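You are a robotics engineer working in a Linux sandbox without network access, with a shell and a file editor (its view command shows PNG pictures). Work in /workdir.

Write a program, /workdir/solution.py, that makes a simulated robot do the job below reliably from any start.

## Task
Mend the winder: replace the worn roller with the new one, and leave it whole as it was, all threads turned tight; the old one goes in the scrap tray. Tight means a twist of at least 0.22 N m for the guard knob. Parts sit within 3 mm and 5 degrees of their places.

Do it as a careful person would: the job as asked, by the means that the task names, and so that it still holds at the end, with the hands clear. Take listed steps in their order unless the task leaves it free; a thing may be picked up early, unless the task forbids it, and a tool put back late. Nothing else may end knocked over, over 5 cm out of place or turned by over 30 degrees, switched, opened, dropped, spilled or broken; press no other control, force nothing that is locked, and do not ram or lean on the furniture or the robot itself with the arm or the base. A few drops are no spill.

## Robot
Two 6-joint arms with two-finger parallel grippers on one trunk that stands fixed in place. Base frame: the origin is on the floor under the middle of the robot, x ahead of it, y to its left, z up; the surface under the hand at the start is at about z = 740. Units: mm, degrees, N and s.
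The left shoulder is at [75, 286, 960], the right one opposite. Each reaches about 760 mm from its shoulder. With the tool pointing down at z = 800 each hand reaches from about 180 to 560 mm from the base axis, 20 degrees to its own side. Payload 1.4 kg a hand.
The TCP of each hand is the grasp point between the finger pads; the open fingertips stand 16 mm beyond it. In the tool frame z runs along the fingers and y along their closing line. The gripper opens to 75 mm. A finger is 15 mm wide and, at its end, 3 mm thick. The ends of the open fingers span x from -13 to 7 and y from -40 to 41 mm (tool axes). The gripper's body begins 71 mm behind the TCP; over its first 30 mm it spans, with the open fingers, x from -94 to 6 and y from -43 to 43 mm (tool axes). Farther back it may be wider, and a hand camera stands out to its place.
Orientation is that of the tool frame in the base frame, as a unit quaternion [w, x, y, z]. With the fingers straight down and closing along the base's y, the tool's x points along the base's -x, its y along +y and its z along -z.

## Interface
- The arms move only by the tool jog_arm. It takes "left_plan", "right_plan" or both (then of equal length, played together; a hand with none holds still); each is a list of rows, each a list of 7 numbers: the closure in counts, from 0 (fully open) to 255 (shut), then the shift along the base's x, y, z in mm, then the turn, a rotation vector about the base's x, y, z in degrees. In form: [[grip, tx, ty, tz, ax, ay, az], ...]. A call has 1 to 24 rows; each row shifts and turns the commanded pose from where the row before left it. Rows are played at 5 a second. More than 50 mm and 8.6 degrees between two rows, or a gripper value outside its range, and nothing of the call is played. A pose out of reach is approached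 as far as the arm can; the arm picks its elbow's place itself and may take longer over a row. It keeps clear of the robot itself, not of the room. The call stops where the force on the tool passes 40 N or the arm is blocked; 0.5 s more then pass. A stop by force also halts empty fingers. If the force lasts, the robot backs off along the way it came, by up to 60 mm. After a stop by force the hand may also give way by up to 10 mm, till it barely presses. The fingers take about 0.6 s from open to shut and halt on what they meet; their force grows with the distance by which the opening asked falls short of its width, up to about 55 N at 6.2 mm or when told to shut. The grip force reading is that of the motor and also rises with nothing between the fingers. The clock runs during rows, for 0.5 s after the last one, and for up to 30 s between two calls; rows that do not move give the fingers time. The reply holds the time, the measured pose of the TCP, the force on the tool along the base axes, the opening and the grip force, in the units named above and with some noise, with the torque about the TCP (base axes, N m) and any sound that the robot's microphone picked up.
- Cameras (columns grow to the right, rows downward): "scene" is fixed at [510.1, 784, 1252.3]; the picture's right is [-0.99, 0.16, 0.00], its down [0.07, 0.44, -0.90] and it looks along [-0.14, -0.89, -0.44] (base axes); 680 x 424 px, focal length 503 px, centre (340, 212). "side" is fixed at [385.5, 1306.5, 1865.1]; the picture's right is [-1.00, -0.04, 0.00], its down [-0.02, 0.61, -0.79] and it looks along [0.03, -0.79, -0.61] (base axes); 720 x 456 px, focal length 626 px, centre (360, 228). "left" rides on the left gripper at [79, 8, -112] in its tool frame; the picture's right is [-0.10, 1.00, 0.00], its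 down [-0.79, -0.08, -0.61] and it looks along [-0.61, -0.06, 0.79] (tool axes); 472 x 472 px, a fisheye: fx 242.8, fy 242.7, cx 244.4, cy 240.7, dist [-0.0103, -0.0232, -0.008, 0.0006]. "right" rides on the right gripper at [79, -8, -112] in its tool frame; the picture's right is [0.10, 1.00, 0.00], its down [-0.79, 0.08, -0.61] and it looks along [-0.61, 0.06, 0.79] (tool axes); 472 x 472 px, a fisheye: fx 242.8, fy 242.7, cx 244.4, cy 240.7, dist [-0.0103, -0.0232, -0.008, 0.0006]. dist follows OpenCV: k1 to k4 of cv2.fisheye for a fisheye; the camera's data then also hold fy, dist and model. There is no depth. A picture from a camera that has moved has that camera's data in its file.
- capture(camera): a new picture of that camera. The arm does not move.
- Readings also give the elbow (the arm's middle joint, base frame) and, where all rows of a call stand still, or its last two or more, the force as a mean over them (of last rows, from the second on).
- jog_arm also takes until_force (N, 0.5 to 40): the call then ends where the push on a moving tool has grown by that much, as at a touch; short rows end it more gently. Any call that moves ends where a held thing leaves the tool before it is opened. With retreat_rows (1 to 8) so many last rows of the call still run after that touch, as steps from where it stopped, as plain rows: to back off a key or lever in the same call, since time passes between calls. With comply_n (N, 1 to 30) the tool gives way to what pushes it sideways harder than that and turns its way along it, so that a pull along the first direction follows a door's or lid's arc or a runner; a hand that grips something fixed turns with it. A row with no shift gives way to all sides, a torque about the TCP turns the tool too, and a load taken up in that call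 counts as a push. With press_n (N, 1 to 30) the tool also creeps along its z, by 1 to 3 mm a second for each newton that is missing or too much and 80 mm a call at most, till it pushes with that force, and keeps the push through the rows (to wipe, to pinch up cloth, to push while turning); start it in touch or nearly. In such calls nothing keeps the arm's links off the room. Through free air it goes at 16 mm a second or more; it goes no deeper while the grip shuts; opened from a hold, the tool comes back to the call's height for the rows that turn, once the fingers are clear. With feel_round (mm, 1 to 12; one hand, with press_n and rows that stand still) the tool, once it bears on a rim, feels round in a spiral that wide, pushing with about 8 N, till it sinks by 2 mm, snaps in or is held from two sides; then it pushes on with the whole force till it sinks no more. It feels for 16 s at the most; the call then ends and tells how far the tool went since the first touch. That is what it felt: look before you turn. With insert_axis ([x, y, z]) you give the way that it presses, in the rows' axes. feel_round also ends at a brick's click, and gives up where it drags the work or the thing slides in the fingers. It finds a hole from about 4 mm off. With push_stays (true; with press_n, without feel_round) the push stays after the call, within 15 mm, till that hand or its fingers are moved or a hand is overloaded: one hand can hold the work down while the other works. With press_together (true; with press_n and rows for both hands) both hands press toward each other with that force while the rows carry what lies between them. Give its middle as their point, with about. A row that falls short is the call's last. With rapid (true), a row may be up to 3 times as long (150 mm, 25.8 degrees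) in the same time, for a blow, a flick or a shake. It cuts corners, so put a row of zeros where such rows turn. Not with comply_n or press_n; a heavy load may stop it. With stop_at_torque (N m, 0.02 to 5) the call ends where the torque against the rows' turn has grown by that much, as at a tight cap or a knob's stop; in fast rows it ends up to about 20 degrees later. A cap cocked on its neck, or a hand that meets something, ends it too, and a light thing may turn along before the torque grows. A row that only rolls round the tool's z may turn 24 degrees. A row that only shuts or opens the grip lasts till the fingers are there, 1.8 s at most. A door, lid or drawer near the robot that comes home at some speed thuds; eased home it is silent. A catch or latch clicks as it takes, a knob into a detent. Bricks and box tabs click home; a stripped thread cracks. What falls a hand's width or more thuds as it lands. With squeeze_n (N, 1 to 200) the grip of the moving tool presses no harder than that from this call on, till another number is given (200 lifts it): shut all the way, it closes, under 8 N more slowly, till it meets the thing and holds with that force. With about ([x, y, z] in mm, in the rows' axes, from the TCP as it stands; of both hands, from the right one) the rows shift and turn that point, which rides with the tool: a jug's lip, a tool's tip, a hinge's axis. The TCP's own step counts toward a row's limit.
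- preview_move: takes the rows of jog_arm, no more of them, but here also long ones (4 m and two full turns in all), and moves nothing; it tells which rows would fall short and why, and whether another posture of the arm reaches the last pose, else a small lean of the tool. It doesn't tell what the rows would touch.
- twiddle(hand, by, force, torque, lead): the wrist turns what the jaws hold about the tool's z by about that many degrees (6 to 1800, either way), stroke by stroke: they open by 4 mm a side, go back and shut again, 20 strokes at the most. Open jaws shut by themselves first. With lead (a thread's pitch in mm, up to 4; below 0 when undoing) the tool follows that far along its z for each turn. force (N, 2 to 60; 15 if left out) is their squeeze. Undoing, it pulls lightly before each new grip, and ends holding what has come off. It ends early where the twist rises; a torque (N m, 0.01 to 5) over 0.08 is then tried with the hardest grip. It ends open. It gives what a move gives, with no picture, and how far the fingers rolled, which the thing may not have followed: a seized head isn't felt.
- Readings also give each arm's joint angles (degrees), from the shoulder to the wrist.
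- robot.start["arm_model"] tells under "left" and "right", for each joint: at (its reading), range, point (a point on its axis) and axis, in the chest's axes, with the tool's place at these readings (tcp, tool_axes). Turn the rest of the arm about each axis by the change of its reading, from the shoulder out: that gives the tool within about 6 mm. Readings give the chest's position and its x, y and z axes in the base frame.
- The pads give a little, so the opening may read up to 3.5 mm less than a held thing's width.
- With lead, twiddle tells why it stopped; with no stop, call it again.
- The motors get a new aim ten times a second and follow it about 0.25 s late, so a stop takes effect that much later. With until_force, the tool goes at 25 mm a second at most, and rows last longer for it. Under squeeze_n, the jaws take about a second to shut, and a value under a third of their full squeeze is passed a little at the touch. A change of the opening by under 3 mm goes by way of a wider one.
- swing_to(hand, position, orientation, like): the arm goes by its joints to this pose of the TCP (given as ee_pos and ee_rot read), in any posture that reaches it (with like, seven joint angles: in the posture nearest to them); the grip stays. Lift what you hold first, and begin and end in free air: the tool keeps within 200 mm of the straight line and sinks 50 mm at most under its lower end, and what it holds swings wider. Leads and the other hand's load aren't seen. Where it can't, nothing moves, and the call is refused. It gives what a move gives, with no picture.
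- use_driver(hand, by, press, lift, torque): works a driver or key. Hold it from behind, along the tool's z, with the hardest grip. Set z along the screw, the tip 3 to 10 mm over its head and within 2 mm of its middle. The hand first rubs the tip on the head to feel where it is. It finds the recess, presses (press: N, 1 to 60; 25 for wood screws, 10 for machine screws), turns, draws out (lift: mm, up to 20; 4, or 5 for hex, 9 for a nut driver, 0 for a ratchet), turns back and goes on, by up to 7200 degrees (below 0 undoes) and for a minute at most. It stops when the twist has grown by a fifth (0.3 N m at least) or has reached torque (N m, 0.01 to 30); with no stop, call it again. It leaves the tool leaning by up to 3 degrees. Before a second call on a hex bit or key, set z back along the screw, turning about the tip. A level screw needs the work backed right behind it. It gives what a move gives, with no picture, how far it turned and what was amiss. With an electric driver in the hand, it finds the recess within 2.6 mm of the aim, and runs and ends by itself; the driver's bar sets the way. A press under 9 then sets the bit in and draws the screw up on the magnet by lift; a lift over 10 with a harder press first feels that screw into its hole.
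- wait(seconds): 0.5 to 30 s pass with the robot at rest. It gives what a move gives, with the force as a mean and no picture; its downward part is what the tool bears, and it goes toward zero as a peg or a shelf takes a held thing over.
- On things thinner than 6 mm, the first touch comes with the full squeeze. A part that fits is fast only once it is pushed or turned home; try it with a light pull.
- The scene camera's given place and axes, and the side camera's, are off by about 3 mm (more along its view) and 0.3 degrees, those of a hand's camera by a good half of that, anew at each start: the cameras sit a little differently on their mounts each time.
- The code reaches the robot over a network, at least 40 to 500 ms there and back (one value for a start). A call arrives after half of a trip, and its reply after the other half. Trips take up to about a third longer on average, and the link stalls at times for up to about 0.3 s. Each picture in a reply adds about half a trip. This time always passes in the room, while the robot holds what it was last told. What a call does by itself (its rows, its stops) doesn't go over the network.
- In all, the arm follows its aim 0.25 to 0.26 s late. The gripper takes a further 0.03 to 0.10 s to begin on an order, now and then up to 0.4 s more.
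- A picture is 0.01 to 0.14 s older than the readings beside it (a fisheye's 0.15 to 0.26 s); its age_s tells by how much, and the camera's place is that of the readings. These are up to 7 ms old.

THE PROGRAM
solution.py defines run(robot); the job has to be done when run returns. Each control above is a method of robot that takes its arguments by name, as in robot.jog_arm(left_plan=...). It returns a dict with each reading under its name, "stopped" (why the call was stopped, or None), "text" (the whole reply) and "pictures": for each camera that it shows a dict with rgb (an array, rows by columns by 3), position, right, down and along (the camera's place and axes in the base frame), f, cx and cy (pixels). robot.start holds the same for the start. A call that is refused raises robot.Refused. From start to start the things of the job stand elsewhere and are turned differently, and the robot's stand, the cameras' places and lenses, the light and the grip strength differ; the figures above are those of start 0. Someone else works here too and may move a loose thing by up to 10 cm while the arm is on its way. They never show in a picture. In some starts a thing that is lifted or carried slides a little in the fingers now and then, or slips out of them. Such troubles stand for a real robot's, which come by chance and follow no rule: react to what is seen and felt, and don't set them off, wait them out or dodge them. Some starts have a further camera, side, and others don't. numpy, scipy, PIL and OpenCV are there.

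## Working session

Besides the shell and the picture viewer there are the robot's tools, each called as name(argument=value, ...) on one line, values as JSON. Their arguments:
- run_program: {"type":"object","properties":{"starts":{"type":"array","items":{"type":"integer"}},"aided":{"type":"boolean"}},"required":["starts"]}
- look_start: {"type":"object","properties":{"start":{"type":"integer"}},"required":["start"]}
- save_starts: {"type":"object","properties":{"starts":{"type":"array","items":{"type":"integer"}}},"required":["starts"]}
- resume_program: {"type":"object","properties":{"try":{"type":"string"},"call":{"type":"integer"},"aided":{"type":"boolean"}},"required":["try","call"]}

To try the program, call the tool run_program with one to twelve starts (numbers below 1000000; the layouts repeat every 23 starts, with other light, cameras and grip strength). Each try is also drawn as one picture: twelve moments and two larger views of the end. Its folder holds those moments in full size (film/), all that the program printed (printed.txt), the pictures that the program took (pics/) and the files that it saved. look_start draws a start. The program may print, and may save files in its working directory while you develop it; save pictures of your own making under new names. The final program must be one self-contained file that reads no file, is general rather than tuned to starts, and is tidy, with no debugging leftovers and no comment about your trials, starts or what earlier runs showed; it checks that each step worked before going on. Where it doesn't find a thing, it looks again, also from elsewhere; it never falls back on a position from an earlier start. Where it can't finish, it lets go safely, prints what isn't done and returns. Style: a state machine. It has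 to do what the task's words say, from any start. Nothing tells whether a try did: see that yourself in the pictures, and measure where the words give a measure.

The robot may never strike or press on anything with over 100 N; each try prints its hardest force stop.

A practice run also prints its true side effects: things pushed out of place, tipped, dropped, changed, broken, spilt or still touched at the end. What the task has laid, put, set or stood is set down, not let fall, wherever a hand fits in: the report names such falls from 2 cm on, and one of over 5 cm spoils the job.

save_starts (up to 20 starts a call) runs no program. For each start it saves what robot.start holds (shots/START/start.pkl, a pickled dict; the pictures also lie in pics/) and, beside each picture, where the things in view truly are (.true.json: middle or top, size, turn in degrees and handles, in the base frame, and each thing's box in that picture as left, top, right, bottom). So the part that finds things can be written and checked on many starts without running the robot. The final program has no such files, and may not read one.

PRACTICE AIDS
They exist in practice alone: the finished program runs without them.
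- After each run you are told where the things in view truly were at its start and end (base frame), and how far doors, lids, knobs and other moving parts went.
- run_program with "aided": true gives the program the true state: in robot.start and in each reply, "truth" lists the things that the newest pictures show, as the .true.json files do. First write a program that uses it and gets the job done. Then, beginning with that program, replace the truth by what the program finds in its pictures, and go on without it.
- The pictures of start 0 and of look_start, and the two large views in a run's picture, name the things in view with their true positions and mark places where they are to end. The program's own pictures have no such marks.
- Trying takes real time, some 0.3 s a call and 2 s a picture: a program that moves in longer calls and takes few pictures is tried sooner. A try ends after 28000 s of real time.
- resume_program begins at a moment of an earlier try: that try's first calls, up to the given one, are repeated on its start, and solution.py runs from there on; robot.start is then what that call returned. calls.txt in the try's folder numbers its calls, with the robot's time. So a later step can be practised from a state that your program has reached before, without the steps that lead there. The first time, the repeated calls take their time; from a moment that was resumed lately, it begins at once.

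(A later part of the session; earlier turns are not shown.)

run_program(starts=[0,4,9,11,14,21])

```text
start 0: the program ran to its end; ended at 394 s after 261 calls; force stops 0; side effects: none; picture: runs/013_start0/film.png
truly, at the start (base frame, mm): roller middle [389.0, -334.0, 752.0], turned -133.0 degrees; idler wheel middle [458.0, -50.0, 795.0], turned -90.0 degrees; roller guard middle [435.0, -72.0, 833.0], turned -90.0 degrees; guard knob middle [435.0, -105.0, 838.0], turned -90.0 degrees; worn roller middle [413.0, -50.0, 795.0], turned -90.0 degrees; scrap tray top [435.0, 240.0, 744.0], turned 0.0 degrees; scrap tray middle [435.0, 240.0, 754.0], turned 0.0 degrees
truly, at the end (base frame, mm): roller middle [389.0, -334.0, 752.0], turned -133.0 degrees; idler wheel middle [458.0, -50.0, 795.0], turned -90.0 degrees; spacer collar middle [413.0, -50.0, 814.0], turned -90.0 degrees; roller guard middle [435.0, -72.0, 833.0], turned -90.0 degrees; guard knob middle [435.0, -105.0, 838.0], turned -104.0 degrees; worn roller middle [413.0, -50.0, 795.0], turned -90.0 degrees; scrap tray top [435.0, 240.0, 744.0], turned 0.0 degrees; scrap tray middle [435.0, 240.0, 754.0], turned 0.0 degrees; leaflet middle [726.0, 11.0, 873.0], turned -110.0 degrees
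5, -0.08, 0.38] [-0.8, 0.4, 0.5]
   twist 42.6 [-0.11, -0.06, 0.44] [-3.3, -0.2, 0.0]
   twist 42.0 [-0.12, -0.08, 0.42] [-2.7, -0.7, 0.8]
   twist 41.6 [-0.11, -0.07, 0.43] [-2.0, -0.1, 0.4]
   twist 41.1 [-0.15, -0.12, 0.42] [-2.5, -0.3, -0.3]
   twist 40.7 [-0.07, -0.13, 0.42] [-5.4, -2.1, 0.0]
   twist 40.3 [-0.15, -0.13, 0.42] [-3.6, -2.0, -1.3]
  pic 17 call 250 r n 150 d 0.7 at [ -1.4 -54.4 110.1] 120
   back [ 1.44 -0.62  1.86 -0.26 -0.48  0.4 ]
   STOP 252 stopped in row 3 (right hand): the torque grew by the amount asked; the commanded pose is now the measured one
   in 7 119 0.02 stopped in row 3 (right hand): the torque grew by the amount asked; the commanded pose is now the measured one
   back [ 0.84 -0.34  1.23 -0.15 -0.42 -0.42]
   twist 49.6 [0.01, -0.18, 0.46] [-5.8, -3.4, -0.2]
STATE withdraw call 257 t 386.8 lag [0.65 1.58 0.89 0.99 1.05 0.86] sag [ 0.   -0.01 -0.21  0.11  0.03 -0.07]
  pic 18 call 261 r n 191 d 3.0 at [-107.   -57.2  179.2] 1
END call 261 t 393.9

start 4: the program ran to its end; ended at 312 s after 197 calls; force stops 0; side effects: none; picture: runs/013_start4/film.png
truly, at the start (base frame, mm): roller middle [583.0, -31.0, 752.0], turned 155.0 degrees; idler wheel middle [508.0, -100.0, 795.0], turned -90.0 degrees; spacer collar middle [463.0, -100.0, 814.0], turned -90.0 degrees; spacer collar middle [508.0, -100.0, 814.0], turned -90.0 degrees; roller guard middle [485.0, -122.0, 833.0], turned -90.0 degrees; guard knob middle [485.0, -155.0, 838.0], turned -90.0 degrees; worn roller middle [463.0, -100.0, 795.0], turned -90.0 degrees; scrap tray top [485.0, 190.0, 744.0], turned 0.0 degrees; scrap tray middle [485.0, 190.0, 754.0], turned 0.0 degrees
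truly, at the end (base frame, mm): roller middle [583.0, -31.0, 752.0], turned 155.0 degrees; idler wheel middle [508.0, -100.0, 795.0], turned -90.0 degrees; spacer collar middle [463.0, -100.0, 814.0], turned -90.0 degrees; spacer collar middle [508.0, -100.0, 814.0], turned -90.0 degrees; roller guard middle [485.0, -122.0, 833.0], turned -91.0 degrees; guard knob middle [485.0, -155.0, 838.0], turned -103.0 degrees; worn roller middle [463.0, -100.0, 795.0], turned -90.0 degrees; scrap tray top [485.0, 190.0, 744.0], turned 0.0 degrees; scrap tray middle [485.0, 190.0, 754.0], turned 0.0 degrees; leaflet middle [802.0, -2.0, 873.0], turned -74.0 degrees
call 173 r n 40 d 0.9 at [  1.1 -53.3 112.7] 89
   back [-1.07 -1.72 -0.75  0.19 -0.13  0.76]
   in 3 -59 0.07 None
   back [-1.18  0.1   3.93  0.2  -0.08  0.67]
   STOP 182 stopped in row 7 (right hand): the torque grew by the amount asked; the commanded pose is now the measured one
   in 4 58 0.18 stopped in row 7 (right hand): the torque grew by the amount asked; the commanded pose is now the measured one
   back [ 1.34  0.07  2.33  0.1  -0.62 -0.54]
   twist 33.7 [0.24, 0.14, 0.28] [3.5, 0.4, 1.3]
   twist 32.2 [0.27, 0.13, 0.32] [4.1, -0.3, 1.2]
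   twist 30.8 [0.19, 0.14, 0.36] [3.7, -0.9, 0.2]
   twist 29.7 [0.18, 0.06, 0.38] [1.5, 0.1, 0.1]
   twist 28.6 [0.18, 0.08, 0.37] [1.0, -1.1, -0.4]
   twist 27.7 [0.31, 0.16, 0.43] [0.4, -1.4, -0.4]
   twist 26.8 [0.24, 0.13, 0.46] [2.0, -0.9, 0.8]
STATE withdraw call 193 t 304.4 lag [0.61 1.7  1.1  0.97 1.   1.07] sag [ 0.03  0.08 -0.18  0.06 -0.07  0.03]
  pic 17 call 197 r n 186 d 1.9 at [-105.4  -57.1  175.8] 0
END call 197 t 311.1

start 9: the program ran to its end; ended at 593 s after 343 calls; force stops 0; side effects: none; picture: runs/013_start9/film.png
truly, at the start (base frame, mm): roller middle [431.0, -280.0, 752.0], turned 74.0 degrees; idler wheel middle [457.0, 0.0, 795.0], turned -90.0 degrees; spacer collar middle [413.0, 0.0, 814.0], turned -90.0 degrees; spacer collar middle [458.0, 0.0, 814.0], turned -90.0 degrees; roller guard middle [435.0, -22.0, 833.0], turned -90.0 degrees; guard knob middle [435.0, -55.0, 838.0], turned -90.0 degrees; worn roller middle [413.0, 0.0, 795.0], turned -90.0 degrees; scrap tray top [435.0, 290.0, 744.0], turned 0.0 degrees; scrap tray middle [435.0, 290.0, 754.0], turned 0.0 degrees
truly, at the end (base frame, mm): roller middle [431.0, -280.0, 752.0], turned 74.0 degrees; idler wheel middle [457.0, 0.0, 795.0], turned -90.0 degrees; spacer collar middle [413.0, 0.0, 814.0], turned -90.0 degrees; roller guard middle [435.0, -22.0, 833.0], turned -91.0 degrees; guard knob middle [435.0, -55.0, 838.0], turned -104.0 degrees; worn roller middle [413.0, 0.0, 795.0], turned -90.0 degrees; scrap tray top [435.0, 290.0, 744.0], turned 0.0 degrees; scrap tray middle [435.0, 290.0, 754.0], turned 0.0 degrees
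 asked; the commanded pose is now the measured one
   in 10 117 -0.02 stopped in row 4 (right hand): the torque grew by the amount asked; the commanded pose is now the measured one
   back [ 0.07  1.96 -0.04  0.37 -0.31 -0.57]
   twist 49.0 [-0.01, 0.13, 0.27] [-4.6, -3.1, -0.4]
   twist 47.5 [-0.06, -0.03, 0.3] [-6.2, -3.5, 0.6]
   twist 46.4 [-0.07, -0.16, 0.3] [-7.2, -3.6, 0.4]
   twist 45.2 [-0.11, -0.02, 0.39] [-0.9, 0.2, 0.6]
   twist 44.4 [-0.12, -0.07, 0.37] [-4.4, -2.0, -0.1]
   twist 43.8 [-0.1, -0.12, 0.45] [-2.1, -1.3, 0.0]
   twist 43.2 [-0.09, -0.09, 0.4] [-5.4, -1.4, -0.1]
   twist 42.5 [-0.25, -0.17, 0.41] [-3.0, 0.2, -0.5]
   twist 42.1 [-0.13, -0.08, 0.4] [-4.0, -1.3, -0.1]
   twist 41.5 [-0.13, -0.09, 0.45] [-0.8, -0.9, -0.3]
   twist 41.0 [-0.06, -0.01, 0.48] [-0.2, 0.6, -0.2]
STATE withdraw call 339 t 585.3 lag [0.62 1.7  0.9  1.13 0.93 0.95] sag [ 0.01 -0.16 -0.05  0.08  0.03 -0.02]
  pic 18 call 343 r n 168 d 2.0 at [-108.9  -62.1  177.7] 1
END call 343 t 592.9

start 11: the program ran to its end; ended at 666 s after 344 calls; force stops 0; side effects: none; picture: runs/013_start11/film.png
truly, at the start (base frame, mm): roller middle [572.0, -385.0, 752.0], turned -8.0 degrees; idler wheel middle [508.0, -50.0, 795.0], turned -90.0 degrees; roller guard middle [485.0, -72.0, 833.0], turned -90.0 degrees; guard knob middle [485.0, -105.0, 838.0], turned -90.0 degrees; worn roller middle [463.0, -50.0, 795.0], turned -90.0 degrees; scrap tray top [485.0, 240.0, 744.0], turned 0.0 degrees; scrap tray middle [485.0, 240.0, 754.0], turned 0.0 degrees
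truly, at the end (base frame, mm): roller middle [572.0, -385.0, 752.0], turned -8.0 degrees; idler wheel middle [508.0, -50.0, 795.0], turned -90.0 degrees; spacer collar middle [463.0, -50.0, 814.0], turned -90.0 degrees; roller guard middle [486.0, -72.0, 833.0], turned -90.0 degrees; guard knob middle [485.0, -105.0, 838.0], turned -104.0 degrees; worn roller middle [463.0, -50.0, 795.0], turned -90.0 degrees; scrap tray top [485.0, 240.0, 744.0], turned 0.0 degrees; scrap tray middle [485.0, 240.0, 754.0], turned 0.0 degrees; leaflet middle [767.0, -16.0, 873.0], turned -109.0 degrees
2]
   twist 42.2 [0.06, 0.06, 0.34] [-6.3, -3.3, 0.0]
   twist 41.0 [0.2, -0.08, 0.38] [-8.3, -3.8, 0.1]
   twist 40.3 [0.08, 0.13, 0.35] [-2.5, -2.4, 0.1]
   twist 39.6 [0.16, 0.06, 0.37] [-6.6, -3.4, -0.4]
   twist 38.9 [0.1, -0.02, 0.4] [-7.8, -3.1, 0.0]
   twist 38.3 [0.12, 0.03, 0.41] [-4.9, -2.2, 0.3]
   twist 37.7 [0.15, 0.07, 0.41] [-4.0, -2.2, -0.1]
   twist 37.0 [-0.02, -0.08, 0.4] [-2.1, 0.0, -0.1]
   back [ 2.42  2.78  6.48  0.5  -0.72  0.63]
   STOP 334 stopped in row 4 (right hand): the torque grew by the amount asked; the commanded pose is now the measured one
   in 10 118 -0.03 stopped in row 4 (right hand): the torque grew by the amount asked; the commanded pose is now the measured one
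   back [ 1.53  1.56  1.38  0.23 -0.29 -0.53]
   twist 49.1 [0.1, 0.03, 0.46] [-5.3, -2.2, 0.5]
STATE withdraw call 340 t 656.6 lag [0.66 1.7  1.18 0.9  1.   0.85] sag [-0.01  0.08 -0.03  0.09 -0.02  0.09]
  pic 18 call 344 r n 181 d 3.2 at [-110.   -58.5  174.3] 1
END call 344 t 665.0

start 14: the program ran to its end; ended at 243 s after 160 calls; force stops 0; side effects: none; picture: runs/013_start14/film.png
truly, at the start (base frame, mm): roller middle [584.0, -85.0, 752.0], turned 28.0 degrees; idler wheel middle [508.0, -50.0, 795.0], turned -90.0 degrees; spacer collar middle [463.0, -50.0, 814.0], turned -90.0 degrees; roller guard middle [485.0, -72.0, 833.0], turned -90.0 degrees; guard knob middle [485.0, -105.0, 838.0], turned -90.0 degrees; worn roller middle [463.0, -50.0, 795.0], turned -90.0 degrees; scrap tray top [485.0, 240.0, 744.0], turned 0.0 degrees; scrap tray middle [485.0, 240.0, 754.0], turned 0.0 degrees
truly, at the end (base frame, mm): roller middle [584.0, -85.0, 752.0], turned 28.0 degrees; idler wheel middle [508.0, -50.0, 795.0], turned -90.0 degrees; spacer collar middle [463.0, -50.0, 814.0], turned -90.0 degrees; roller guard middle [485.0, -72.0, 833.0], turned -90.0 degrees; guard knob middle [485.0, -105.0, 838.0], turned -101.0 degrees; worn roller middle [463.0, -50.0, 795.0], turned -90.0 degrees; scrap tray top [485.0, 240.0, 744.0], turned 0.0 degrees; scrap tray middle [485.0, 240.0, 754.0], turned 0.0 degrees; leaflet middle [759.0, -94.0, 873.0], turned -98.0 degrees
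 -0.38]
turned [  0.3  -53.49 114.49]
   pull 0.2 [-2.9, -1.5, -5.1]
   back [-0.97  1.36  5.83  0.36 -0.38 -0.52]
turned [  0.05 -53.59 113.11]
   pull 0.2 [-2.9, -1.2, -4.4]
   back [ 0.72  1.72 -1.05 -0.04 -0.28  0.13]
   in 0 -60 0.03 None
   back [ 0.52  1.31  4.55  0.11 -0.78  0.73]
   in 1 -59 0.1 None
   back [ 0.33  1.62  4.94  0.28 -0.68  0.8 ]
   STOP 148 stopped in row 20 (right hand): the torque grew by the amount asked; the commanded pose is now the measured one
   in 2 -53 0.03 stopped in row 20 (right hand): the torque grew by the amount asked; the commanded pose is now the measured one
   back [ 2.21  0.63  4.19  0.2  -0.54  0.64]
   twist 48.9 [0.09, 0.05, 0.4] [-2.4, -1.4, 0.3]
   twist 47.9 [0.08, 0.11, 0.38] [-1.5, 0.0, 2.9]
   twist 47.0 [0.05, 0.07, 0.46] [-4.5, -1.7, -0.3]
STATE withdraw call 156 t 235.9 lag [0.65 1.62 0.85 0.67 0.97 0.92] sag [ 0.05 -0.07  0.1  -0.06  0.02  0.11]
  pic 18 call 160 r n 178 d 0.7 at [-112.   -59.4  175. ] 1
END call 160 t 243.2

start 21: the program ran to its end; ended at 618 s after 406 calls; force stops 0; side effects: none; picture: runs/013_start21/film.png
truly, at the start (base frame, mm): roller middle [249.0, -155.0, 752.0], turned 25.0 degrees; idler wheel middle [408.0, -150.0, 795.0], turned -90.0 degrees; roller guard middle [385.0, -172.0, 833.0], turned -90.0 degrees; guard knob middle [385.0, -205.0, 838.0], turned -90.0 degrees; worn roller middle [363.0, -150.0, 795.0], turned -90.0 degrees; scrap tray top [385.0, 140.0, 744.0], turned 0.0 degrees; scrap tray middle [385.0, 140.0, 754.0], turned 0.0 degrees
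truly, at the end (base frame, mm): roller middle [249.0, -155.0, 752.0], turned 25.0 degrees; idler wheel middle [407.0, -150.0, 795.0], turned -90.0 degrees; spacer collar middle [362.0, -150.0, 814.0], turned -90.0 degrees; roller guard middle [386.0, -173.0, 833.0], turned -90.0 degrees; guard knob middle [385.0, -205.0, 838.0], turned -103.0 degrees; worn roller middle [363.0, -150.0, 795.0], turned -90.0 degrees; scrap tray top [385.0, 140.0, 744.0], turned 0.0 degrees; scrap tray middle [385.0, 140.0, 754.0], turned 0.0 degrees
.4]
   twist 29.7 [-0.05, 0.0, 0.22] [-2.1, 0.3, -0.4]
   twist 27.9 [-0.04, 0.0, 0.25] [-0.9, 1.2, -0.4]
   twist 26.3 [-0.08, -0.03, 0.26] [0.2, 0.2, 1.0]
   twist 24.8 [0.03, 0.03, 0.28] [0.5, 1.3, 1.2]
   twist 23.5 [-0.09, 0.0, 0.35] [0.0, 2.2, 0.4]
   back [ 1.23 -0.69 -0.9  -0.17 -0.19  0.41]
   STOP 394 stopped in row 4 (right hand): the torque grew by the amount asked; the commanded pose is now the measured one
   in 13 116 0.0 stopped in row 4 (right hand): the torque grew by the amount asked; the commanded pose is now the measured one
   back [-0.11  0.55  0.34 -0.15 -0.02 -0.33]
   twist 49.3 [0.11, 0.03, 0.38] [-3.1, -1.2, 0.7]
   twist 48.4 [-0.08, -0.12, 0.42] [-5.0, -1.1, 0.3]
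   twist 47.6 [-0.04, 0.01, 0.43] [-3.9, 0.9, -0.2]
   twist 47.1 [-0.05, -0.27, 0.46] [-4.7, -0.8, -0.5]
STATE withdraw call 402 t 611.1 lag [0.59 1.45 1.08 0.88 0.95 0.97] sag [-0.05 -0.12 -0.03 -0.06  0.04 -0.07]
  pic 19 call 406 r n 177 d 5.5 at [-112.5  -55.6  176.5] 1
END call 406 t 618.0
```

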